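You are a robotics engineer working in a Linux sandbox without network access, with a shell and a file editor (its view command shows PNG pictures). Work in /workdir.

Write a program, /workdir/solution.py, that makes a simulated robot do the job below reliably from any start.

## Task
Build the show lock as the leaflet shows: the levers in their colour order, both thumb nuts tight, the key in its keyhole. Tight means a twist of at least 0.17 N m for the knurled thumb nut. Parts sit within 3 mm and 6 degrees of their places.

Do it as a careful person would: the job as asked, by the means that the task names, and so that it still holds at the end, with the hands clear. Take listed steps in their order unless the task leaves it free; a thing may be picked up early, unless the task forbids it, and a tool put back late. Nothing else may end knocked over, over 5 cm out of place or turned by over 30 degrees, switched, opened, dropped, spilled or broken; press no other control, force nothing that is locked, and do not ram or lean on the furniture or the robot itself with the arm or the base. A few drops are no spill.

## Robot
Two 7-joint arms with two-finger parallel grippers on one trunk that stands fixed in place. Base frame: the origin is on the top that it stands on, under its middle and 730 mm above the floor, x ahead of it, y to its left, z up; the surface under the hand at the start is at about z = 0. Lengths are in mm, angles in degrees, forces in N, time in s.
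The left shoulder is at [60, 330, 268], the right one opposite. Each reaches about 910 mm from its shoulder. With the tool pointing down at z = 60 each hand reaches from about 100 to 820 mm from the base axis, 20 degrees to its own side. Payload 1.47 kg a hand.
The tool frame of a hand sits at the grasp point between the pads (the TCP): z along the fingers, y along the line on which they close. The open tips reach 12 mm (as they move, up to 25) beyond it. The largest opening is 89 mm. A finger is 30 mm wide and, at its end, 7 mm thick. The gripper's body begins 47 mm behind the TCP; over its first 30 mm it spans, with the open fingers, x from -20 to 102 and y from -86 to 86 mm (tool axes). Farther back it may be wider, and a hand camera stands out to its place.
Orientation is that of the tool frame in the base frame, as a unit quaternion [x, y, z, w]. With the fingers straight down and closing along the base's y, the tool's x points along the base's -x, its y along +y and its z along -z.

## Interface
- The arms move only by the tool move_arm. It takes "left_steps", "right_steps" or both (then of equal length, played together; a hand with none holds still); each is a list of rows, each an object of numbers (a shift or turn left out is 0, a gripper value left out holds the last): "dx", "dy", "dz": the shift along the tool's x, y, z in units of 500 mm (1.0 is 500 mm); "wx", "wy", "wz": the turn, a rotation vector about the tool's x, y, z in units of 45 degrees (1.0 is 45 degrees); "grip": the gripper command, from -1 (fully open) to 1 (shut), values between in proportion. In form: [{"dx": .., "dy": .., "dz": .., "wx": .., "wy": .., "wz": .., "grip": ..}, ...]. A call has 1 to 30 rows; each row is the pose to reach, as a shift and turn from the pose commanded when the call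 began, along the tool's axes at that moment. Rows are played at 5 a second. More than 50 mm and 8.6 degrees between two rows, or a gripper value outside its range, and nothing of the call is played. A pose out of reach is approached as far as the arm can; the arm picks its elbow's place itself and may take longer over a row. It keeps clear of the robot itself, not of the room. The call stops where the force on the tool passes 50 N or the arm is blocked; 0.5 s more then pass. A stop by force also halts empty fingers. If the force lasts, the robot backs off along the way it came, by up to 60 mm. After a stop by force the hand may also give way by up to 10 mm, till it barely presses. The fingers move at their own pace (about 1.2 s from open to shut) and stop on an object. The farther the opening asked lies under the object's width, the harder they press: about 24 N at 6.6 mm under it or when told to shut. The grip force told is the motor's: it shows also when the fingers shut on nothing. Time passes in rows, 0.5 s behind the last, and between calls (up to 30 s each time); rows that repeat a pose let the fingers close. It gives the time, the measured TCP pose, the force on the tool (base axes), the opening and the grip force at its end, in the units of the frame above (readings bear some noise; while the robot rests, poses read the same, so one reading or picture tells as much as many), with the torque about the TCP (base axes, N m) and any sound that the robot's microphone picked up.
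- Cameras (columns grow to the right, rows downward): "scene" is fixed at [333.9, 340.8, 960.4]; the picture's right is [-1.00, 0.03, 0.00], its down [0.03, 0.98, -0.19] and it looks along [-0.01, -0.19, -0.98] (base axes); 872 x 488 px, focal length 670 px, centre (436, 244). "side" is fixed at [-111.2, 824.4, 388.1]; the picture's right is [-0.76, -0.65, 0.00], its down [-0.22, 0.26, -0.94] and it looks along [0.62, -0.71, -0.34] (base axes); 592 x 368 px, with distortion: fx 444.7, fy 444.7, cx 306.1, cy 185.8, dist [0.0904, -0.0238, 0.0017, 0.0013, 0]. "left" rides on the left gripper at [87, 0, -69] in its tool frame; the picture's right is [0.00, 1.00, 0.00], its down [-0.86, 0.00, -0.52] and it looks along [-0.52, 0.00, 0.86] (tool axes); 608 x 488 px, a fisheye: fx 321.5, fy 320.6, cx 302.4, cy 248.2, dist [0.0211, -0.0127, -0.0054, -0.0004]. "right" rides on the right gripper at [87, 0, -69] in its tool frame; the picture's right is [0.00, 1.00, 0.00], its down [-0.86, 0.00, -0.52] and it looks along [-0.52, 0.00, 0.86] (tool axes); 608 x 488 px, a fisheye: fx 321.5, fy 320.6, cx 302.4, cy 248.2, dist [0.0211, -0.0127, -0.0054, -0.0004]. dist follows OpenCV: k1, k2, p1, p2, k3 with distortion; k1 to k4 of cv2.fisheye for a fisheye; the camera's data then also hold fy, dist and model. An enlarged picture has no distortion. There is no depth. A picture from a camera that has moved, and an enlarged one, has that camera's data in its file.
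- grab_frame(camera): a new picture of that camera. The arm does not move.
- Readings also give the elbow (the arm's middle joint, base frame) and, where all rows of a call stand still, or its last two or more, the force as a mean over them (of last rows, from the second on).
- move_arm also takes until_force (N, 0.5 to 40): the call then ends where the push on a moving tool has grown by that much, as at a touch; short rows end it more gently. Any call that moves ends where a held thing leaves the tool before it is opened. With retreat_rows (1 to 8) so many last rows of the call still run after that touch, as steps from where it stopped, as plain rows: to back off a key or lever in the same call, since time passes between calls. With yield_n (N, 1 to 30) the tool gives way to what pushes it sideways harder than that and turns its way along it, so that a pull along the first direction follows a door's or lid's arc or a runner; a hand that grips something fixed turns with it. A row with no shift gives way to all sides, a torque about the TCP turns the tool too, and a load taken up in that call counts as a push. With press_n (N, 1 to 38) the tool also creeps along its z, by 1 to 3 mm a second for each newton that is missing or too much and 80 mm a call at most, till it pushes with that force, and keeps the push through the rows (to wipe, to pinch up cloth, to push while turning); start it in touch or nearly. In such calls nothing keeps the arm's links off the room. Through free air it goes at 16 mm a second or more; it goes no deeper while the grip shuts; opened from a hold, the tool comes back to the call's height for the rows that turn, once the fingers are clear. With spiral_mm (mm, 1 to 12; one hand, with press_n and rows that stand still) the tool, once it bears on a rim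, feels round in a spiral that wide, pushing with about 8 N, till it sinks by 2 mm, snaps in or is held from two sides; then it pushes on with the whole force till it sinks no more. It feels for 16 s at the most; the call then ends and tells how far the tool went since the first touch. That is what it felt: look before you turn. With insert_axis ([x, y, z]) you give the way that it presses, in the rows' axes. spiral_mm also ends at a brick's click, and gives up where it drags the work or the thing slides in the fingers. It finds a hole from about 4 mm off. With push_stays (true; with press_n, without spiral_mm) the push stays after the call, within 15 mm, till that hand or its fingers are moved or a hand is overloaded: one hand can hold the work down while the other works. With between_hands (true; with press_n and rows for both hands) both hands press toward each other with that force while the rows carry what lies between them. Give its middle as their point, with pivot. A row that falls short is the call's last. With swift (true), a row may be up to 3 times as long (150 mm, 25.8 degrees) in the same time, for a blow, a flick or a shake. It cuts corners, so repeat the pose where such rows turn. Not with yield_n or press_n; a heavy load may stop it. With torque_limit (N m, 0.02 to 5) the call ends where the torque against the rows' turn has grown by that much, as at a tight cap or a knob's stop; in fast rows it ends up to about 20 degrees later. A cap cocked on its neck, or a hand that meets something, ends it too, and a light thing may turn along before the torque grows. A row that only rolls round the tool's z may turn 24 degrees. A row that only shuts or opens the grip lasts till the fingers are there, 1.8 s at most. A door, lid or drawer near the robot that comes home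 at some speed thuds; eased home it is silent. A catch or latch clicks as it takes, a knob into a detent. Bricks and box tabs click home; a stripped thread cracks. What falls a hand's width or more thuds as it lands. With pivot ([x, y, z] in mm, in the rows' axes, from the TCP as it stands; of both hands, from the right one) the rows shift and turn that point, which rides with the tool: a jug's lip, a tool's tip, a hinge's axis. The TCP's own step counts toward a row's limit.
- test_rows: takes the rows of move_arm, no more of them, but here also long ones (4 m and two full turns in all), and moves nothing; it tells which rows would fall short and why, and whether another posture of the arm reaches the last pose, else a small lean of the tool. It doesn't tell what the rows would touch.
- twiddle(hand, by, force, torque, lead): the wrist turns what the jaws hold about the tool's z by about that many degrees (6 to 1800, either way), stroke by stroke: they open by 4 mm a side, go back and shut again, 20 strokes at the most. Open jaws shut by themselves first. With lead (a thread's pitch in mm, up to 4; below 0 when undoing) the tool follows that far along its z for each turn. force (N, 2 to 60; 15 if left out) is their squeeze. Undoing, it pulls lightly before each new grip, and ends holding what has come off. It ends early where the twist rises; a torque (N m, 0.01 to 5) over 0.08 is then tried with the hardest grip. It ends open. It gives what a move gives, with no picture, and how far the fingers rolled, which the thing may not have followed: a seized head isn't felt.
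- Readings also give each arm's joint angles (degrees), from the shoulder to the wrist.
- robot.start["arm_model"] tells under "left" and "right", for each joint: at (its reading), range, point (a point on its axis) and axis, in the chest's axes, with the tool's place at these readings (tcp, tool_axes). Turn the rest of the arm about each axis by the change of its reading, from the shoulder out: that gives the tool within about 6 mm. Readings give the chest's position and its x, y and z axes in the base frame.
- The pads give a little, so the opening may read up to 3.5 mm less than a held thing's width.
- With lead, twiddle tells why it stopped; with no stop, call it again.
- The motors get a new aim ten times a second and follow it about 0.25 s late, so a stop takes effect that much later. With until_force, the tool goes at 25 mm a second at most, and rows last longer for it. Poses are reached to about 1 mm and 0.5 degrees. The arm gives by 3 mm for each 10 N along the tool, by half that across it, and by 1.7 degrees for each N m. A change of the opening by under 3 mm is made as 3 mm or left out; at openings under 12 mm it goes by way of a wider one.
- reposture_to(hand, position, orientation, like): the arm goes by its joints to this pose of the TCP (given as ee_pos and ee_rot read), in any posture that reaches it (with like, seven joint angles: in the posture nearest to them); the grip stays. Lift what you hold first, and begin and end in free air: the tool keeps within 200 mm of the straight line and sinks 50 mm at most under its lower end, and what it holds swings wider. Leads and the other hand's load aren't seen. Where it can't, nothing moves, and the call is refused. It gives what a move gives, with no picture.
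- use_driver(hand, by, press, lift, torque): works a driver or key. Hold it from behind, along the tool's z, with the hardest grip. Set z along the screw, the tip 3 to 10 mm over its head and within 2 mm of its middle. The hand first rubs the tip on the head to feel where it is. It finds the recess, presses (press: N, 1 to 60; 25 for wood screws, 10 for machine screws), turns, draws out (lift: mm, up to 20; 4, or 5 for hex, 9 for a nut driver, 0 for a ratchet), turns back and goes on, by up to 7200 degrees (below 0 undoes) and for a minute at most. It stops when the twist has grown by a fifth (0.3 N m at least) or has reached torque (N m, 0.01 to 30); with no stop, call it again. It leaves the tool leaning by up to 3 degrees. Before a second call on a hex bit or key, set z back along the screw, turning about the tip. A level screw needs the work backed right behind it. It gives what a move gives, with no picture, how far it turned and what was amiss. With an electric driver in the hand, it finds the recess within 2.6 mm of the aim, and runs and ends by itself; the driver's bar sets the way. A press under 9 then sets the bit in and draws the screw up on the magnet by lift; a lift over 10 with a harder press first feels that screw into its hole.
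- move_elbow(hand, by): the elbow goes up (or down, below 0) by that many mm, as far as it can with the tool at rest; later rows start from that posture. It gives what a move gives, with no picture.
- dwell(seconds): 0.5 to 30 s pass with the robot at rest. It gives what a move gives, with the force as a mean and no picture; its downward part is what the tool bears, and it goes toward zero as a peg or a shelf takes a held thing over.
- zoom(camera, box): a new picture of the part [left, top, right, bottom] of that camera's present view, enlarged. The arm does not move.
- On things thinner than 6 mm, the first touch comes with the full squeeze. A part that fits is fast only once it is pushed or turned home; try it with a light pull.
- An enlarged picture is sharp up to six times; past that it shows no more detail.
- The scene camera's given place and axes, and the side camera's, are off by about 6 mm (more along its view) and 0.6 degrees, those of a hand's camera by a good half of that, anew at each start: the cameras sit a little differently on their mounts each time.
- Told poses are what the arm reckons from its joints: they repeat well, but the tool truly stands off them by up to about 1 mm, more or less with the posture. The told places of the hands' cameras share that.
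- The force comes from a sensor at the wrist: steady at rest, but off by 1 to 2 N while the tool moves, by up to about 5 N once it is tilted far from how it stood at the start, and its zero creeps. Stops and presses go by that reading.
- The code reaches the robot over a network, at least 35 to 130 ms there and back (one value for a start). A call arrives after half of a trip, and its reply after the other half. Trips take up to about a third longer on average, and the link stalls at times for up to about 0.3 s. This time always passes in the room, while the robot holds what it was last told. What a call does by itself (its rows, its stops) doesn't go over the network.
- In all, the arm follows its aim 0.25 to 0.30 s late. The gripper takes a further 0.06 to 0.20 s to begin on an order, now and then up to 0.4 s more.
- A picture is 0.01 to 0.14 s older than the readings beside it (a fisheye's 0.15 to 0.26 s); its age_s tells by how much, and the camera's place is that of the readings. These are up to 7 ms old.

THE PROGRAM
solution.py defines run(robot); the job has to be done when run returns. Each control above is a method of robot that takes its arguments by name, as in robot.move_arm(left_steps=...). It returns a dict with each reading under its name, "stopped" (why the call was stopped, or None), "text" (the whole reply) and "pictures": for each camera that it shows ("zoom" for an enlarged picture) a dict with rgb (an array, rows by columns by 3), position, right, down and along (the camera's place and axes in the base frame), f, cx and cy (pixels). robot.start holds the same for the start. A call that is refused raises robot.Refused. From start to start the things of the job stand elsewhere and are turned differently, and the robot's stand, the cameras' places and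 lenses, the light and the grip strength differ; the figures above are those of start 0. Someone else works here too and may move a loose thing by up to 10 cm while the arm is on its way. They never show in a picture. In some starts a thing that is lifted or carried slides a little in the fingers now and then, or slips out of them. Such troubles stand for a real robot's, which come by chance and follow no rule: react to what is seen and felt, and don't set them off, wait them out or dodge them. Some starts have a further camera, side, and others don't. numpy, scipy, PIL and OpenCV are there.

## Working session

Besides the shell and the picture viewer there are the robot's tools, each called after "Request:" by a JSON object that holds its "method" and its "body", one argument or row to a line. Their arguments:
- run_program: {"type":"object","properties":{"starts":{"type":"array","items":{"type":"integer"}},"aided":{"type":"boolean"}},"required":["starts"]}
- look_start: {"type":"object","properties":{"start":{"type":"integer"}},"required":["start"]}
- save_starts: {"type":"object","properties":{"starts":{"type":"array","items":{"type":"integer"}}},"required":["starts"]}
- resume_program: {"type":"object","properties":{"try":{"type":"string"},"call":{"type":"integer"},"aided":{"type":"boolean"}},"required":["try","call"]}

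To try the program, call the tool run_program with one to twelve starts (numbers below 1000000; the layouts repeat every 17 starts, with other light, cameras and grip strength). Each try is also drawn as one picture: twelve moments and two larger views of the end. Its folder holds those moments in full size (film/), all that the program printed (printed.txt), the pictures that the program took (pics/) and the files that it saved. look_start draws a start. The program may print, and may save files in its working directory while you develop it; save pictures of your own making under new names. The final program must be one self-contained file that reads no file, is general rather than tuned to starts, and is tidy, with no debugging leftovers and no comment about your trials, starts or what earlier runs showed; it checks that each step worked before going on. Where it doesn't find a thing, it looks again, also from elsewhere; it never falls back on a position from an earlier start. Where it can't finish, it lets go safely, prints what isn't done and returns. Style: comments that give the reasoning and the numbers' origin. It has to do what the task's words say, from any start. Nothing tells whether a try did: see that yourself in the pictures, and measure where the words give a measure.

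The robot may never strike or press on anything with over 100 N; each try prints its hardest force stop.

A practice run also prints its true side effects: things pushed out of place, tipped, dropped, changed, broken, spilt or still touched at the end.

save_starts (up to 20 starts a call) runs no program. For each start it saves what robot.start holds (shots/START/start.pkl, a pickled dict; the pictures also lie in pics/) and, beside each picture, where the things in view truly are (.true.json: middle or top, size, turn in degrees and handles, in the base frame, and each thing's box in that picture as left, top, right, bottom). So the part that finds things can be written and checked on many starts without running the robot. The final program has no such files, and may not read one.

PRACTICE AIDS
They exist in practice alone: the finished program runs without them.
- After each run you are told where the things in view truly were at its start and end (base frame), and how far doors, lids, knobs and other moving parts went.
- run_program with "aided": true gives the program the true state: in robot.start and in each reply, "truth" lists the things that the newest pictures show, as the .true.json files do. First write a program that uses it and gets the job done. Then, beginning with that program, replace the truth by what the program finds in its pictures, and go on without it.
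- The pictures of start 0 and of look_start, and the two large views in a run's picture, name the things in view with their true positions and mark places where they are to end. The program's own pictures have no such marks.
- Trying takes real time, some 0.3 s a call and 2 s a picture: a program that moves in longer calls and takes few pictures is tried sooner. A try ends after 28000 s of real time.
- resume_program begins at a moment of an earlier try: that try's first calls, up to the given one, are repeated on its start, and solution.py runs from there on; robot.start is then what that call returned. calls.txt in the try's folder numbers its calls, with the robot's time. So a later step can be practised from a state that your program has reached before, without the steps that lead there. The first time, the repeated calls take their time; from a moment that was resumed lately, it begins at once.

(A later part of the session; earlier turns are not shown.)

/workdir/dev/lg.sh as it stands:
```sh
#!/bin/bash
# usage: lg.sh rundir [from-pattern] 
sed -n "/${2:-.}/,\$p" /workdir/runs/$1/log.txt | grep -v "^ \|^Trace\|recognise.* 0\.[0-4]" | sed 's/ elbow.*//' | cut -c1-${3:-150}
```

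```bash
cd /workdir; grep -n "fit CASE\|travel right\|test:\|calibrate" runs/014_start8/log.txt | awk -F'[c\\]]' '{ if ($2+0>100 && $2+0<215) print }' | cut -c1-170 | head -50; echo; dev/lg.sh 014_start2 "=== latch" 200 | grep "look_at_held\|TROUBLE\|===\|>>>\|calibrate\|find \|left the" | head -32; echo;  dev/lg.sh 014_start3 "=== latch" 200 | grep "TROUBLE\|===\|>>>\|calibrate\|twiddle"
```

```text
64:[190s c118] travel right [ 61. 520. 179. 139.] J [  44.   19.   16.  101.    1.   69. -140.] elbow [ 152. -220.  529.]
65:[191s c120]   fit CASE 0.99 (277.8,133.0,-5.4 y-90.0 l0.2)
66:[196s c122] travel right [ 69. 561. 179.  69.] J [ 54.  18.  13. 104.   7.  56. -75.] elbow [ 133. -210.  530.]
67:[196s c124]   fit CASE 0.86 (278.4,129.9,-5.5 y-90.0 l0.3)
68:[201s c126] travel right [ 57. 505. 178.  -0.] J [ 54.   3.   3. 125.   0.  42.   0.] elbow [  98. -273.  558.]
69:[202s c128]   fit CASE 0.99 (274.5,128.0,-5.5 y-89.9 l0.4)
70:[207s c130] travel right [ 61. 471. 179. -68.] J [ 58.   1.   6. 125. -13.  51.  80.] elbow [  86. -277.  560.]
71:[208s c132]   fit CASE 0.98 (272.2,130.8,-5.4 y-90.0 l0.4)
72:[212s c134] travel right [  61.  564.  179. -139.] J [ 66.  27.  -3.  88.  -5.  73. 143.] elbow [ 134. -167.  506.]
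73:[213s c136]   fit CASE 0.68 (275.3,131.7,-1.0 y-90.1 l1.4)
74:[213s c136] calibrate TROUBLE the right camera could not be calibrated on the case
75:[218s c139] travel right [  64.  500.  277. -129.] J [ 71.  16.  -1.  88. -14.  91. 137.] elbow [ 103. -205.  535.]
76:[219s c141]   fit CASE 0.17 (168.5,98.3,4.2 y-90.0 l0.1)
77:[219s c141]   fit CASE 0.16 (171.1,98.1,0.6 y-84.4 l0.0)
78:[219s c141]   fit CASE 0.23 (166.9,119.3,4.1 y-88.2 l0.3)
79:[219s c141]   fit CASE 0.17 (173.9,119.7,4.6 y-80.2 l0.2)
80:[219s c141]   fit CASE 0.27 (163.4,168.4,-2.7 y-89.8 l0.1)
81:[219s c141]   fit CASE 0.22 (164.1,166.1,-1.2 y-86.3 l0.2)
82:[219s c141]   fit CASE 0.43 (274.0,98.3,-4.3 y-90.1 l0.4)
83:[219s c141]   fit CASE 0.29 (276.8,97.8,0.3 y-86.1 l0.1)
84:[219s c141]   fit CASE 0.81 (274.1,132.5,-4.5 y-90.0 l0.3)
85:[219s c141]   fit CASE 0.43 (273.3,130.9,-1.3 y-94.6 l0.2)
86:[219s c141]   fit CASE 0.40 (274.1,178.7,-4.0 y-90.1 l0.3)
87:[219s c141]   fit CASE 0.25 (276.8,178.0,0.6 y-94.3 l0.1)
88:[219s c141]   fit CASE 0.21 (387.5,22.5,-2.5 y-169.7 l0.0)
89:[219s c141]   fit CASE 0.23 (390.3,19.3,-0.9 y-164.9 l0.2)
90:[219s c141]   fit CASE 0.40 (320.6,132.8,-5.5 y-90.2 l0.3)
91:[219s c141]   fit CASE 0.24 (324.6,129.8,-4.5 y-94.2 l0.2)
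92:[219s c141]   fit CASE 0.24 (384.3,178.7,0.8 y-170.7 l0.1)
93:[219s c141]   fit CASE 0.26 (386.0,176.0,-1.9 y-164.1 l0.3)
94:[219s c142]   fit CASE 0.94 (273.5,132.8,-5.2 y-90.0 l0.3)
95:[238s c145] travel right [ 61. 520. 175. 139.] J [  57.   18.    2.  101.    6.   69. -144.] elbow [ 136. -209.  529.]
96:[239s c147]   fit CASE 0.99 (277.6,133.0,-5.5 y-90.0 l0.3)
97:[243s c149] travel right [ 69. 561. 173.  69.] J [ 69.  18.  -3. 104.  12.  56. -79.] elbow [ 114. -199.  530.]
98:[244s c151]   fit CASE 0.87 (278.6,130.1,-5.4 y-90.0 l0.3)
99:[249s c153] travel right [ 57. 506. 173.  -0.] J [ 70.   4. -13. 125.   2.  41.  -1.] elbow [  95. -267.  557.]
100:[250s c155]   fit CASE 0.99 (274.6,128.1,-5.5 y-89.9 l0.4)
101:[254s c157] travel right [ 61. 470. 174. -68.] J [ 74.   2. -10. 126. -12.  50.  80.] elbow [  85. -275.  559.]
102:[256s c159]   fit CASE 0.97 (272.4,130.4,-5.0 y-90.0 l0.4)
103:[260s c161] travel right [  62.  565.  173. -139.] J [ 79.  28. -19.  88.   3.  73. 138.] elbow [ 111. -153.  502.]
104:[261s c163]   fit CASE 0.92 (273.6,133.7,-5.4 y-90.0 l0.4)
105:[261s c163] calibrate right fix [-0.7   0.71 -5.84  0.31 -0.1   0.11] case (275.4,131.2,-0.1 y-90.1 l0.1)
107:[274s c168] travel right [ 74. 653. 144.  39.] J [ 64.  42.  16.  72. -12.  68. -33.] elbow [ 151. -114.  451.]
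113:[294s c180] travel right [ 57. 453. 144.  33.] J [ 46.   3.  11. 128.  -0.  49. -32.] elbow [ 100. -274.  558.]
117:[295s c183]   fit CASE 0.97 (275.4,130.9,-0.4 y-90.1 l0.2)
121:[300s c188]   fit CASE 0.99 (276.0,131.1,-0.2 y-90.2 l0.1)
124:[312s c194] travel right [ 55. 429. 166.  35.] J [ 43.  -3.  12. 132.   1.  52. -36.] elbow [  77. -299.  564.]
128:[327s c202]   fit CASE 0.98 (275.7,131.1,-0.4 y-90.1 l0.3)
132:[332s c207] travel right [ 70. 619. 146.  19.] J [ 60.  34.  13.  85.  -8.  62. -14.] elbow [ 151. -146.  484.]

[152s c96] plan === latch bar (169.9,409.4,-0.0 y41.0 l0.5) left cost 6.0 pick [ 37. 161.  29.   4.  -0. -15.   0.] RELAY w13.4
[174s c107] look_at_held latch bar change [ 0.38 -0.52 -0.13 -0.3  -0.11 -0.28] gap 14.1
[203s c119] plan === latch bar (200.0,260.0,0.0 y-60.0 l0.0) right cost 3.3 pick [ 74. 576.  28.  46.  -0.   0.  -0.] place [ 55. 510.  51.  33.]
[227s c129] look_at_held latch bar change [ 0.03  0.11  0.05 -0.15 -0.15 -0.15] gap 14.1
[235s c133] look_at_held latch bar change [ 0.99 -0.62 -2.2  -0.01  3.67 -0.23] gap 14.1
[241s c138] look_at_held latch bar change [-0.06  0.1   0.06 -0.01  0.04 -0.1 ] gap 14.1
[255s c149] look_at_held latch bar change [ 0.25  0.26  0.08  0.02  0.35 -0.13] gap 14.1
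[269s c159] look_at_held latch bar change [ 0.04 -0.1   0.19  0.01  0.6  -0.28] gap 14.1
[304s c181] inspect >>> latch bar [0.4 1.2] [-0.4  0.2 -0.   0.2 -0.  -1.2]
[304s c183] plan === bolt (279.9,314.3,-0.6 y-18.9 l0.3) right cost 3.1 pick [ 68. 682.  31.   3.  -0.  -0.  -0.] place [ 59. 514.  54. -61.]
[320s c193] look_at_held bolt change [ 0.2   0.1  -0.06  0.12 -0.54  0.18] gap 38.0
[329s c197] look_at_held bolt change [-0.08  0.    0.16 -0.09 -0.24 -0.02] gap 38.0
[334s c202] look_at_held bolt change [ 0.01 -0.17 -0.15  0.09  0.02  0.1 ] gap 38.0
[345s c210] inspect >>> bolt [0.2 0.3] [-0.2 -0.2 -0.  -0.3 -0.1 -0. ]
[345s c212] plan === sleeve (222.7,137.6,-0.1 y-16.1 l0.0) right cost 0.3 pick [ 71. 498.  38.   3.  -0.   0.   0.] place [ 64. 553.  61. -66.]
[361s c221] look_at_held sleeve change [-0.04  0.18  0.06  0.02 -0.09 -0.11] gap 14.8
[370s c225] look_at_held sleeve change [-0.03 -0.11  0.11  0.   -0.32  0.22] gap 14.8
[375s c230] look_at_held sleeve change [-0.12  0.05 -0.38 -0.07  0.15 -0.33] gap 14.8
[385s c238] inspect >>> sleeve [0.6 0.3] [-0.3 -0.5  0.   0.  -0.2 -0.2]
[385s c240] plan === follower (145.7,153.5,0.1 y40.1 l0.1) right cost 0.2 pick [ 80. 491.  51. -60.   0.  -0.   0.] place [ 61. 617.  74.   6.]
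[398s c249] look_at_held follower change [ 0.34 -0.58  0.08 -0.83 -0.22  0.37] gap 14.1
[403s c251]    move_arm {} | heard: thud stopped in row 8 (right hand): the held thing left the tool; the commanded pose is now the measured one [292.6, 203.6, 165.3] F [0.0, 0.1, -0.1] M [-0.02, 0.04
[403s c251] travel TROUBLE the part has slipped out of the fingers
[549s c340] find TROUBLE the follower is nowhere to be seen
[666s c422] find TROUBLE the follower is nowhere to be seen
[775s c502] find TROUBLE the follower is nowhere to be seen
[903s c588] find TROUBLE the follower is nowhere to be seen
[1019s c670] find TROUBLE the follower is nowhere to be seen
[1129s c750] find TROUBLE the follower is nowhere to be seen
[1257s c836] find TROUBLE the follower is nowhere to be seen
[1374s c918] find TROUBLE the follower is nowhere to be seen
[1483s c998] find TROUBLE the follower is nowhere to be seen

[115s c76] plan === latch bar (321.0,375.4,0.0 y-110.6 l0.1) left cost 3.3 pick [  1. 246.  29.  68.   0.   0.  -0.] place [ -32.  290.   51. -155.]
[129s c87] plan === latch bar (328.3,394.6,-0.3 y69.2 l0.3) left cost 7.5 pick [  20.  302.   28. -131.   -0.   -0.   -0.] place [ -32.  290.   51. -155.]
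[190s c122] inspect >>> latch bar [0.3 1.2] [-0.2  0.3 -0.  -0.1  0.  -1.2]
[229s c144] calibrate right fix [-4.56 -0.17  8.64 -0.24  0.04  0.07] case (220.8,152.5,0.1 y-7.5 l0.0)
[229s c146] plan === bolt (212.3,304.4,-0.7 y-3.2 l0.4) right cost 4.1 pick [ 73. 660.  31.  13.  -0.  -0.  -0.] place [ 65. 525.  54.  17.]
[275s c175] inspect >>> bolt [0.6 0.3] [ 0.3  0.2 -0.5 -0.3  0.1 -0. ]
[275s c177] plan === sleeve (208.8,47.9,-0.3 y95.2 l0.1) right cost 2.4 pick [ 69. 405.  38. 116.   0.   0.  -0.] place [ 71. 485.  61.  12.]
[322s c209] inspect >>> sleeve [0.5 0.1] [ 0.5  0.1 -0.   0.   0.  -0.1]
[322s c211] plan === follower (236.6,-110.4,0.1 y61.6 l0.2) right cost 0.3 pick [ 51. 282.  51. -70.  -0.  -0.  -0.] place [ 77. 528.  74.  16.]
[364s c239] inspect >>> follower [0.4 0.4] [   0.    -0.3    0.3    0.    -0.  -179.6]
[374s c243] plan === red lever (477.8,265.0,18.1 y-0.0 l0.0) left cost 8.5 pick [ -8. 449.  42.   8.  -0.   0.   0.] place [-44. 258.  50.  36.]
[417s c271] inspect >>> red lever [0.3 0.4] [-0.1  0.1 -0.2  0.  -0.1 -0.3]
[417s c273] plan === blue lever (478.1,160.9,17.9 y0.0 l0.0) left cost 5.6 pick [-21. 476.  41.  21.   0.  -0.   0.] place [-44. 258.  53.  36.]
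[456s c300] inspect >>> blue lever [0.4 0.3] [ 0.1 -0.2 -0.3  0.  -0.3  0. ]
[456s c302] plan === gold lever (478.1,56.9,18.0 y-0.0 l0.0) left cost 5.9 pick [ -32.  522.   42. -149.    0.    0.   -0.] place [ -44.  259.   56. -144.]
[498s c329] inspect >>> gold lever [0.1 0.2] [ 0.   0.1 -0.  -0.   0.1 -0.2]
[498s c331] plan === green lever (477.7,213.0,18.2 y-0.1 l0.0) left cost 5.6 pick [-15. 460.  42.  15.  -0.   0.   0.] place [-44. 259.  59.  36.]
[541s c358] inspect >>> green lever [0.6 0.3] [ 0.5 -0.2 -0.2  0.  -0.2 -0.2]
[541s c360] plan === purple lever (478.1,109.0,18.5 y-0.0 l0.1) left cost 3.1 pick [ -26.  497.   42. -154.    0.   -0.    0.] place [ -44.  259.   62. -144.]
[586s c389] inspect >>> purple lever [0.4 0.2] [-0.2 -0.3  0.2  0.   0.   0.2]
[586s c391] plan === collar (250.1,21.0,17.9 y-0.2 l0.0) left cost 2.7 pick [-58. 363.  44.  -2.   0.  -0.   0.] place [-51. 222.  67.   4.]
[628s c420] inspect >>> collar [0.7 0.2] [-0.1 -0.7  0.1  0.1  0.1 20. ]
[628s c422] plan === cover (357.6,-59.0,17.2 y-88.1 l0.2) left cost 1.9 pick [-51. 492.  51. -37.   0.  -0.   0.] place [-47. 230.  80.  39.]
[667s c449] inspect >>> cover [0.9 0.3] [-0.  -0.7 -0.5 -0.  -0.2  0.1]
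[667s c451] plan === nut (381.2,178.1,-0.1 y0.1 l0.0) left cost 1.6 pick [-25. 355.  30.   5.  -0.  -0.  -0.] place [-62. 229.  82.  -5.]
[762s c473]    twiddle {'hand': 'left', 'by': 1800, 'force': 15, 'torque': 0.25, 'lead': 1.0} | fingers rolled: 1100.0 strokes: 7 [166.8, 128.8, 83.8] F [0.7, -0.2, -0.4] M [0.04, 0.11, 0.01] gap 35.2
[823s c474]    twiddle {'hand': 'left', 'by': 1800, 'force': 15, 'torque': 0.25, 'lead': 1.0} | fingers rolled: 890.0 strokes: 6 [167.0, 128.0, 81.8] F [1.2, 0.2, -0.5] M [-0.01, 0.17, 0.0] gap 35.2
[856s c475]    twiddle {'hand': 'left', 'by': 1800, 'force': 15, 'torque': 0.25, 'lead': 1.0} | fingers rolled: 182.0 strokes: 4 stopped: the twist at the wrist rose to the torque asked for [167.0, 12
[860s c479] inspect >>> nut [0.4 0.1] [  0.    0.    0.4  -0.1  -0.  -40. ]
[860s c481] plan === nut (386.0,425.5,0.0 y1.1 l0.1) left cost 0.1 pick [ 16. 340.  30.   5.   0.   0.  -0.] place [-38. 270.  81. -10.]
[962s c507]    twiddle {'hand': 'left', 'by': 1800, 'force': 15, 'torque': 0.25, 'lead': 1.0} | fingers rolled: 1090.0 strokes: 7 [272.7, 165.8, 80.3] F [1.1, -0.1, -0.7] M [0.03, 0.15, -0.01] gap 34.
[1024s c508]    twiddle {'hand': 'left', 'by': 1800, 'force': 15, 'torque': 0.25, 'lead': 1.0} | fingers rolled: 900.0 strokes: 6 [272.6, 166.4, 77.1] F [1.3, -0.2, -0.7] M [0.05, 0.19, -0.01] gap 34.
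[1056s c509]    twiddle {'hand': 'left', 'by': 1800, 'force': 15, 'torque': 0.25, 'lead': 1.0} | fingers rolled: 132.0 strokes: 3 stopped: the twist at the wrist rose to the torque asked for [272.8, 1
[1060s c513] inspect >>> nut [0.2 0.1] [  0.    0.1  -0.1  -0.1   0.1 -60. ]
[1065s c519] plan === key (481.0,362.1,6.1 y-108.7 l2.0) left cost 0.7 pick [  5. 419.  88. -23.  -0.   2.   0.] place [-52. 260. 105. 135.]
[1114s c548] inspect >>> key [0.6 2.4] [-0.5 -0.9 -0.2 -2.2  0.7 -0.8]
```

```bash
cd /workdir && ls src dev runs && wc -l src/*.py
```

```text
dev:
above.png
build.sh
d_case.py
d_parts.py
d_parts2.py
debug.py
dims.py
e1.py
e2.py
edit.py
env.py
fix0.pkl
gather.py
lg.sh
logs.py
mkres.py
mont.py
offline.py
om.py
ortho.py
p_fine.py
probe_lib.py
t1.py
t2.py
t3.py
t4.py
t5.py
t6.py
t7.py
t8.py
t_col.py
t_lab.py
t_p2.py
t_patch.py
t_ring.py

runs:
002_start0
003_start0
004_start0
005_start0
006_start0
007_start1
007_start15
007_start6
007_start9
008_start18
008_start30
009_start11
010_start11
011_start11
012_start11
013_start11
013_start13
013_start16
014_start1
014_start14
014_start2
014_start3
014_start7
014_start8

src:
00_head.py
10_geometry.py
20_shapes.py
25_parts.py
30_vision.py
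35_colour.py
40_arm.py
45_job.py
50_table.py
60_bench.py
65_plan.py
70_build.py
   31 src/00_head.py
   62 src/10_geometry.py
  174 src/20_shapes.py
   71 src/25_parts.py
  165 src/30_vision.py
   33 src/35_colour.py
  246 src/40_arm.py
  109 src/45_job.py
  148 src/50_table.py
  258 src/60_bench.py
  137 src/65_plan.py
  267 src/70_build.py
 1701 total
```

```bash
cd /workdir && cat src/00_head.py src/10_geometry.py src/20_shapes.py src/25_parts.py
```

```text
"""Builds the show lock as its leaflet shows.

The hand cameras do all the seeing. Each thing has an edge model; colour says where to look,
and fitting the model to an enlarged picture says exactly where it is. The cameras are first
calibrated on the lock case. Before a part goes in, the part in the fingers and the case are
measured from the same spot, so that slips and the arm's own errors cancel. Every step is
checked by touch and by sight before the next begins.

Sizes were measured on close pictures of the parts, seats on the leaflet's view from above.
"""
from collections import namedtuple
from dataclasses import dataclass, field
from functools import cache, cached_property
from itertools import chain, product

import cv2
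import numpy as np
from numpy.linalg import inv
from scipy.optimize import least_squares
from scipy.spatial import ConvexHull
from scipy.spatial.transform import Rotation


class Trouble(Exception):
    """A step did not work out; it may be worth another attempt."""


class CaseMoved(Trouble):
    """The case has to be found again before anything else is tried."""


# ---------------------------------------------------------------------------------------
# Poses: 4 x 4 matrices, millimetres and degrees
# ---------------------------------------------------------------------------------------

UP = np.array([0.0, 0.0, 1.0])


def pose(x=0.0, y=0.0, z=0.0, yaw=0.0, pitch=0.0, roll=0.0):
    T = np.eye(4)
    T[:3, :3] = Rotation.from_euler("ZYX", [yaw, pitch, roll], degrees=True).as_matrix()
    T[:3, 3] = x, y, z
    return T


def step(v):
    """The pose of a 6-vector: a shift and a rotation vector in degrees."""
    T = np.eye(4)
    T[:3, :3] = cv2.Rodrigues(np.radians(np.asarray(v[3:], float)))[0]
    T[:3, 3] = v[:3]
    return T


def between(A, B):
    """The 6-vector that leads from A to B, in A's axes."""
    D = inv(A) @ B
    return np.r_[D[:3, 3], Rotation.from_matrix(D[:3, :3]).as_rotvec(degrees=True)]


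def apply(T, points):
    return np.asarray(points, float) @ T[:3, :3].T + T[:3, 3]


def unit(v):
    return v / (np.linalg.norm(v, axis=-1, keepdims=True) + 1e-12)


def angle(a, b):
    return np.degrees(np.arccos(np.clip(unit(a) @ unit(b), -1, 1)))


def raised(T, dz):
    return pose(z=dz) @ T


def yaw_of(T):
    return np.degrees(np.arctan2(T[1, 0], T[0, 0]))


def lean_of(T):
    """Angle between the pose's z axis and straight up."""
    return angle(T[:3, 2], UP)


def wrap(angle, period=360.0):
    return (angle + period / 2) % period - period / 2


def downward(x, y, z, yaw, tilt=0.0):
    """Tool pointing down, its camera looking toward yaw; tilt swings the fingers that way."""
    return pose(x, y, z, yaw, pitch=180 - tilt)


# ---------------------------------------------------------------------------------------
# Shapes: stacks of prisms, whose edges are matched with the pictures
# ---------------------------------------------------------------------------------------

def arc(x, y, r, a0=0.0, a1=360.0):
    a = np.radians(np.linspace(a0, a1, int(abs(a1 - a0) / 7.5) + 2))
    return np.c_[x + r * np.cos(a), y + r * np.sin(a)]


def rect(x0, x1, y0, y1, r=0.0):
    return np.vstack([arc(x1 - r, y0 + r, r, -90, 0), arc(x1 - r, y1 - r, r, 0, 90),
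                      arc(x0 + r, y1 - r, r, 90, 180), arc(x0 + r, y0 + r, r, 180, 270)])


def outline(*pieces):
    return np.vstack(pieces).astype(float)


def keyhole(x, y, r, width, length):
    """A round hole with a slot that runs toward -y."""
    a = np.degrees(np.arcsin(width / 2 / r))
    return outline(arc(x, y, r, a - 90, 270 - a),
                   [x - width / 2, y - length], [x + width / 2, y - length])


def at_height(points, z):
    return np.c_[points, np.full(len(points), z)]


def rim_edges(line, z, spacing):
    """Rows of point, tangent, outward normal and 1, which marks an edge as sharp."""
    sides = np.roll(line, -1, 0) - line
    lengths = np.linalg.norm(sides, axis=1)
    ends = np.cumsum(lengths)
    count = max(12, int(ends[-1] / spacing))
    s = (np.arange(count) + 0.5) * ends[-1] / count
    i = np.searchsorted(ends, s)
    t = sides[i] / lengths[i, None]
    xy = line[i] + t * (s - ends[i] + lengths[i])[:, None]
    return np.c_[at_height(xy, z), at_height(t, 0), at_height(t[:, ::-1] * [1, -1], 0), np.ones(count)]


def side_edges(line, z0, z1, spacing):
    """The same for lines up the sides; a blunt one shows only to an eye that grazes it."""
    line = line[np.linalg.norm(np.roll(line, -1, 0) - line, axis=1) > 1e-6]
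    after = unit(np.roll(line, -1, 0) - line)
    before = np.roll(after, 1, 0)
    bend = np.linalg.norm(after - before, axis=1) / 2
    rest = np.c_[np.tile([0, 0, 1], (len(line), 1)),
                 at_height(unit(after + before)[:, ::-1] * [1, -1], 0), np.where(bend > 0.25, 1, bend)]
    return np.vstack([np.c_[at_height(line, z), rest] for z in np.arange(z0 + 0.5, z1, spacing)])


# Outlines run anticlockwise. edges names those that show well from above: top, foot, sides.
Prism = namedtuple("Prism", "outer z0 z1 holes edges frame", defaults=((), "top", np.eye(4)))


class Shape:
    CELL = 0.25

    def __init__(self, *prisms, spacing=1.0):
        self.prisms, self.spacing = prisms, spacing
        self.blocks = [apply(p.frame, np.vstack([at_height(p.outer, p.z0), at_height(p.outer, p.z1)]))
                       for p in prisms]
        self.corners = np.vstack(self.blocks)
        self.low, self.high = self.corners.min(0), self.corners.max(0)
        self.centre = (self.low + self.high) / 2
        self.radius = np.linalg.norm(self.corners - self.centre, axis=1).max()
        self._sample_edges()
        self._fill_cells()

    def _sample_edges(self):
        found = [np.zeros((0, 13))]
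        for p in self.prisms:
            holes = [h[::-1] for h in p.holes]
            rims = {"top": ([p.outer, *holes], p.z1), "foot": ([p.outer], p.z0), "under": (holes, p.z0)}
            rows = [rim_edges(line, z, self.spacing) for name, (lines, z) in rims.items()
                    if name in p.edges for line in lines]
            if "sides" in p.edges:
                rows.append(side_edges(p.outer, p.z0, p.z1, self.spacing))
            for r in rows:
                # A probe lies just off the surface; if it can be seen, so can its edge.
                probes, R = r[:, :3] + 0.45 * r[:, 6:9] + [0, 0, 0.1], p.frame[:3, :3].T
                found.append(np.c_[apply(p.frame, r[:, :3]), r[:, 3:6] @ R, r[:, 6:9] @ R,
                                   apply(p.frame, probes), r[:, 9]])
        self.points, self.tangents, self.outward, self.probes, self.bend = np.split(
            np.vstack(found), (3, 6, 9, 12), axis=1)

    def _fill_cells(self):
        """For each cell of the plan: the heights between which there is material."""
        self.origin = self.low[:2] - 1
        width, height = ((self.high[:2] + 1 - self.origin) / self.CELL).astype(int) + 1
        self.bottom = np.full((height, width), np.inf, np.float32)
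        self.top = np.full((height, width), -np.inf, np.float32)
        for p, block in zip(self.prisms, self.blocks):
            pieces = [(p.outer, p.holes, p.z0, p.z1)]
            if lean_of(p.frame) > 1:
                # A prism on its side is filled with thin upright ones, one for each of its sides.
                a, b = np.split(block, 2)
                pieces = [(q[:, :2], (), *sorted((q[0, 2], block[:, 2].mean())))
                          for q in np.stack([a, np.roll(a, 1, 0), np.roll(b, 1, 0), b], 1)]
            for outer, holes, z0, z1 in pieces:
                mask = np.zeros((height, width), np.uint8)
                for line, value in [(outer, 1)] + [(h, 0) for h in holes]:
                    cells = np.round((line - self.origin) / self.CELL * 16).astype(np.int32)
                    cv2.fillPoly(mask, [cells], value, shift=4)
                self.bottom[mask > 0] = np.minimum(self.bottom[mask > 0], z0)
                self.top[mask > 0] = np.maximum(self.top[mask > 0], z1)

    @cached_property
    def whole(self):
        """The shape with all its edges, for when it is seen from the side or from below."""
        return Shape(*(p._replace(edges="top foot under sides") for p in self.prisms),
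                     spacing=self.spacing)

    def contains(self, points):
        cells = np.round((points[..., :2] - self.origin) / self.CELL).astype(int)
        i = np.clip(cells[..., 1], 0, self.top.shape[0] - 1)
        j = np.clip(cells[..., 0], 0, self.top.shape[1] - 1)
        return (points[..., 2] > self.bottom[i, j]) & (points[..., 2] < self.top[i, j])

    def hides(self, points, eye):
        """Which points this shape hides from the eye (both in the shape's frame)."""
        rays = eye - points
        rays[np.abs(rays) < 1e-9] = 1e-9
        a, b = (self.low - points) / rays, (self.high - points) / rays
        enter = np.maximum(np.minimum(a, b).max(1), 0)
        leave = np.minimum(np.maximum(a, b).min(1), 1)
        hidden = np.zeros(len(points), bool)
        hit = leave > enter
        t = enter[hit, None] + (leave - enter)[hit, None] * np.linspace(0.01, 0.99, 60)
        hidden[hit] = self.contains(points[hit, None] + t[..., None] * rays[hit, None]).any(1)
        return hidden

    def shows(self, eye):
        """Which of its own edge points the eye sees, and not end on."""
        rays = unit(eye - self.points)
        across = np.linalg.norm(np.cross(rays, self.tangents), axis=1)
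        seen = (across > 0.3) & (np.abs((rays * self.outward).sum(1)) < 1.01 * across * self.bend[:, 0])
        seen[seen] = ~self.hides(self.probes[seen], eye)
        return seen

    @cached_property
    def balance(self):
        """Its centre of mass."""
        i, j = np.nonzero(self.top > self.bottom)
        middles = np.c_[self.origin + np.c_[j, i] * self.CELL, (self.top[i, j] + self.bottom[i, j]) / 2]
        return np.average(middles, 0, self.top[i, j] - self.bottom[i, j])

    @cached_property
    def hull(self):
        return ConvexHull(self.corners - self.balance).equations

    def settles(self, down):
        """Which of its directions ends up pointing down if it is let go with this one down.

        It tips onto the face of its hull that lies under its centre of mass, again and again.
        """
        face = None
        while face != (face := np.argmin(self.hull[:, :3] @ down / self.hull[:, 3])):
            down = self.hull[face, :3]
        return down

    def lowest(self, T):
        return apply(T, self.corners)[:, 2].min()

    def laid(self, T, down):
        """T, turned so that this direction of the shape points down, and set on the table."""
        axis = np.cross(T[:3, :3] @ down, -UP) + [1e-9, 0, 0]
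        middle = pose(*apply(T, self.centre))
        T = middle @ step(np.r_[0, 0, 0, unit(axis) * angle(T[:3, :3] @ down, -UP)]) @ inv(middle) @ T
        return raised(T, -self.lowest(T))


# ---------------------------------------------------------------------------------------
# The lock. The case's frame: middle of its board on the table, x toward the notched wall
# ---------------------------------------------------------------------------------------

FLOOR, RIM, COVER_TOP, STUD_TOP = 22.7, 46.7, 50.75, 62.0
PIVOT, FOLLOWER_SEAT, KEYWAY = (-22, 2), (-45, 26), (2, -27)
STUDS = (-50, -32), (50, 19.5)


def case_shape():
    wall = outline([64, -9.6], [61.1, -9.6], arc(58.7, -40.7, 2.4, 0, -90),
                   arc(-58.7, -40.7, 2.4, -90, -180), arc(-58.7, 40.7, 2.4, 180, 90),
                   arc(58.7, 40.7, 2.4, 90, 0), arc(58.7, 40.7, 5.3, 0, 90),
                   arc(-58.7, 40.7, 5.3, 90, 180), arc(-58.7, -40.7, 5.3, 180, 270),
                   arc(58.7, -40.7, 5.3, 270, 360))
    fittings = [Prism(arc(*FOLLOWER_SEAT, 9.6), FLOOR, 26.2, [arc(*FOLLOWER_SEAT, 7.8)]),
                Prism(outline(arc(*KEYWAY, 10.4, -72, 252), arc(*KEYWAY, 8.1, 247, -67)),
                      FLOOR, 26.7),
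                Prism(arc(*PIVOT, 3), FLOOR, 44, edges=""),
                Prism(arc(*PIVOT, 1.85), FLOOR, 46.5)]
    fittings += [Prism(arc(4, y, 1.15), FLOOR, 32.9) for y in (27.4, 38.6)]
    for stud in STUDS:
        fittings += [Prism(arc(*stud, 4.7), FLOOR, 46.9),
                     Prism(arc(*stud, 3), FLOOR, STUD_TOP - 1.5, edges=""),
                     Prism(arc(*stud, 2), FLOOR, STUD_TOP)]
    return Shape(Prism(rect(-84.75, 84.75, -61.75, 61.75), 0, 19.05),
                 Prism(rect(-64, 64, -46, 46, 5.3), 19.05, FLOOR, edges="foot"),
                 Prism(wall, FLOOR, RIM), Prism(rect(61.1, 64, 13.6, 25.3), FLOOR, RIM),
                 *fittings, spacing=1.5)


CASE = case_shape()
LATCH = Shape(Prism(outline([-51, -5.8], [-46.2, -5.8], [-46.2, -2.85], [23.1, -2.85],
                            [23.1, 2.85], [-46.2, 2.85], [-46.2, 5.8], [-51, 5.8]), 0, 8),
              Prism(outline([23.1, -6.7], [51, -6.7], [51, -5.1], [41, 6.7], [23.1, 6.7]), 0, 20),
              spacing=0.7)
BOLT = Shape(Prism(outline([-56, -8], arc(-20, -10, 5, 156, 24), [18.5, -8], [18.5, 8], [-56, 8]),
                   0, 3.55, [rect(-47.5, -28.5, -3.5, 3.5, 3.49)]),
             Prism(rect(18.5, 55.85, -10.8, 10.8), 0.6, 20.55, edges="top foot"),
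             Prism(rect(-5, -0.9, -2.35, 2.35), 0, 21.5), spacing=0.8)
FOLLOWER = Shape(Prism(arc(0, 0, 6.7), 0, 9.3, edges="foot"),
                 Prism(outline(arc(0, 0, 9.5, -71.3, 71.3), arc(0, 11, 3.05, 0, 180),
                               arc(0, 0, 9.5, 108.7, 251.3), arc(0, -11, 3.05, 180, 360)),
                       9.3, 16.2, edges="top foot"),
                 Prism(arc(0, 0, 6.8), 16.2, 32, [rect(-4, 4, -4, 4)]), spacing=0.5)
SLEEVE = Shape(Prism(outline(arc(0, 0, 7.5, -72.1, 252.1), arc(0, 0, 3.85, 233, -53)), 0, 23,
                     edges="top foot"), spacing=0.4)
LEVER = Shape(Prism(outline(arc(-21, 0, 8.47, 110, 250), [-4.5, -15], arc(25.9, -11.9, 3.1, -90, 0),
                            arc(25.9, 11.9, 3.1, 0, 90), [-4.5, 15]), 0, 3,
                    [arc(-21, 0, 3.48), rect(4.5, 11.45, -9.15, 5.65),
                     rect(16.5, 23.45, -9.15, 5.65)]), spacing=0.7)
COLLAR = Shape(Prism(arc(0, 0, 7.5), 0.4, 4.6, [arc(0, 0, 3.45)], "top foot"), spacing=0.4)
COVER = Shape(Prism(rect(-64, 64, -46, 46, 5.15), 0, 3.95,
                    [arc(*FOLLOWER_SEAT, 7.8), keyhole(*KEYWAY, 4.2, 5.1, 12.55),
                     *(arc(*stud, 3.72) for stud in STUDS)], "top foot"),
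              Prism(arc(-4, 10, 7), 3.95, 18.6, edges=""),
              Prism(arc(-4, 10, 8.47), 18.6, 22.05, edges="top foot"))
NUT = Shape(Prism(arc(0, 0, 7), 0, 4, [arc(0, 0, 3.15)], ""),
            Prism(arc(0, 0, 11.5), 4, 13, [arc(0, 0, 3.15)]), spacing=0.5)
KEY = Shape(Prism(arc(0, 0, 3), 0, 53, edges="foot sides"),
            Prism(rect(-1.2, 1.2, -11.7, -2), 6, 17.5, edges=""),
            Prism(arc(0, 0, 12.9), -2, 2, [arc(0, 0, 6)], "top foot under sides",
                  pose(z=64.5, pitch=90)), spacing=0.6)

# What the parts wait on: the key in a block, each lever on a rib of the rack.
BLOCK = Shape(Prism(rect(-22, 22, -22, 22, 3.2), 0, 30, [keyhole(0, 3.85, 3.6, 3.65, 12.35)]),
              spacing=0.8)
KEY_IN_BLOCK = pose(0, 4.1, 6, roll=2)
RIB = Shape(Prism(rect(-42, 42, -30, 30), 0, 10), Prism(rect(-27, 27, -7, 7), 10, 18))
```

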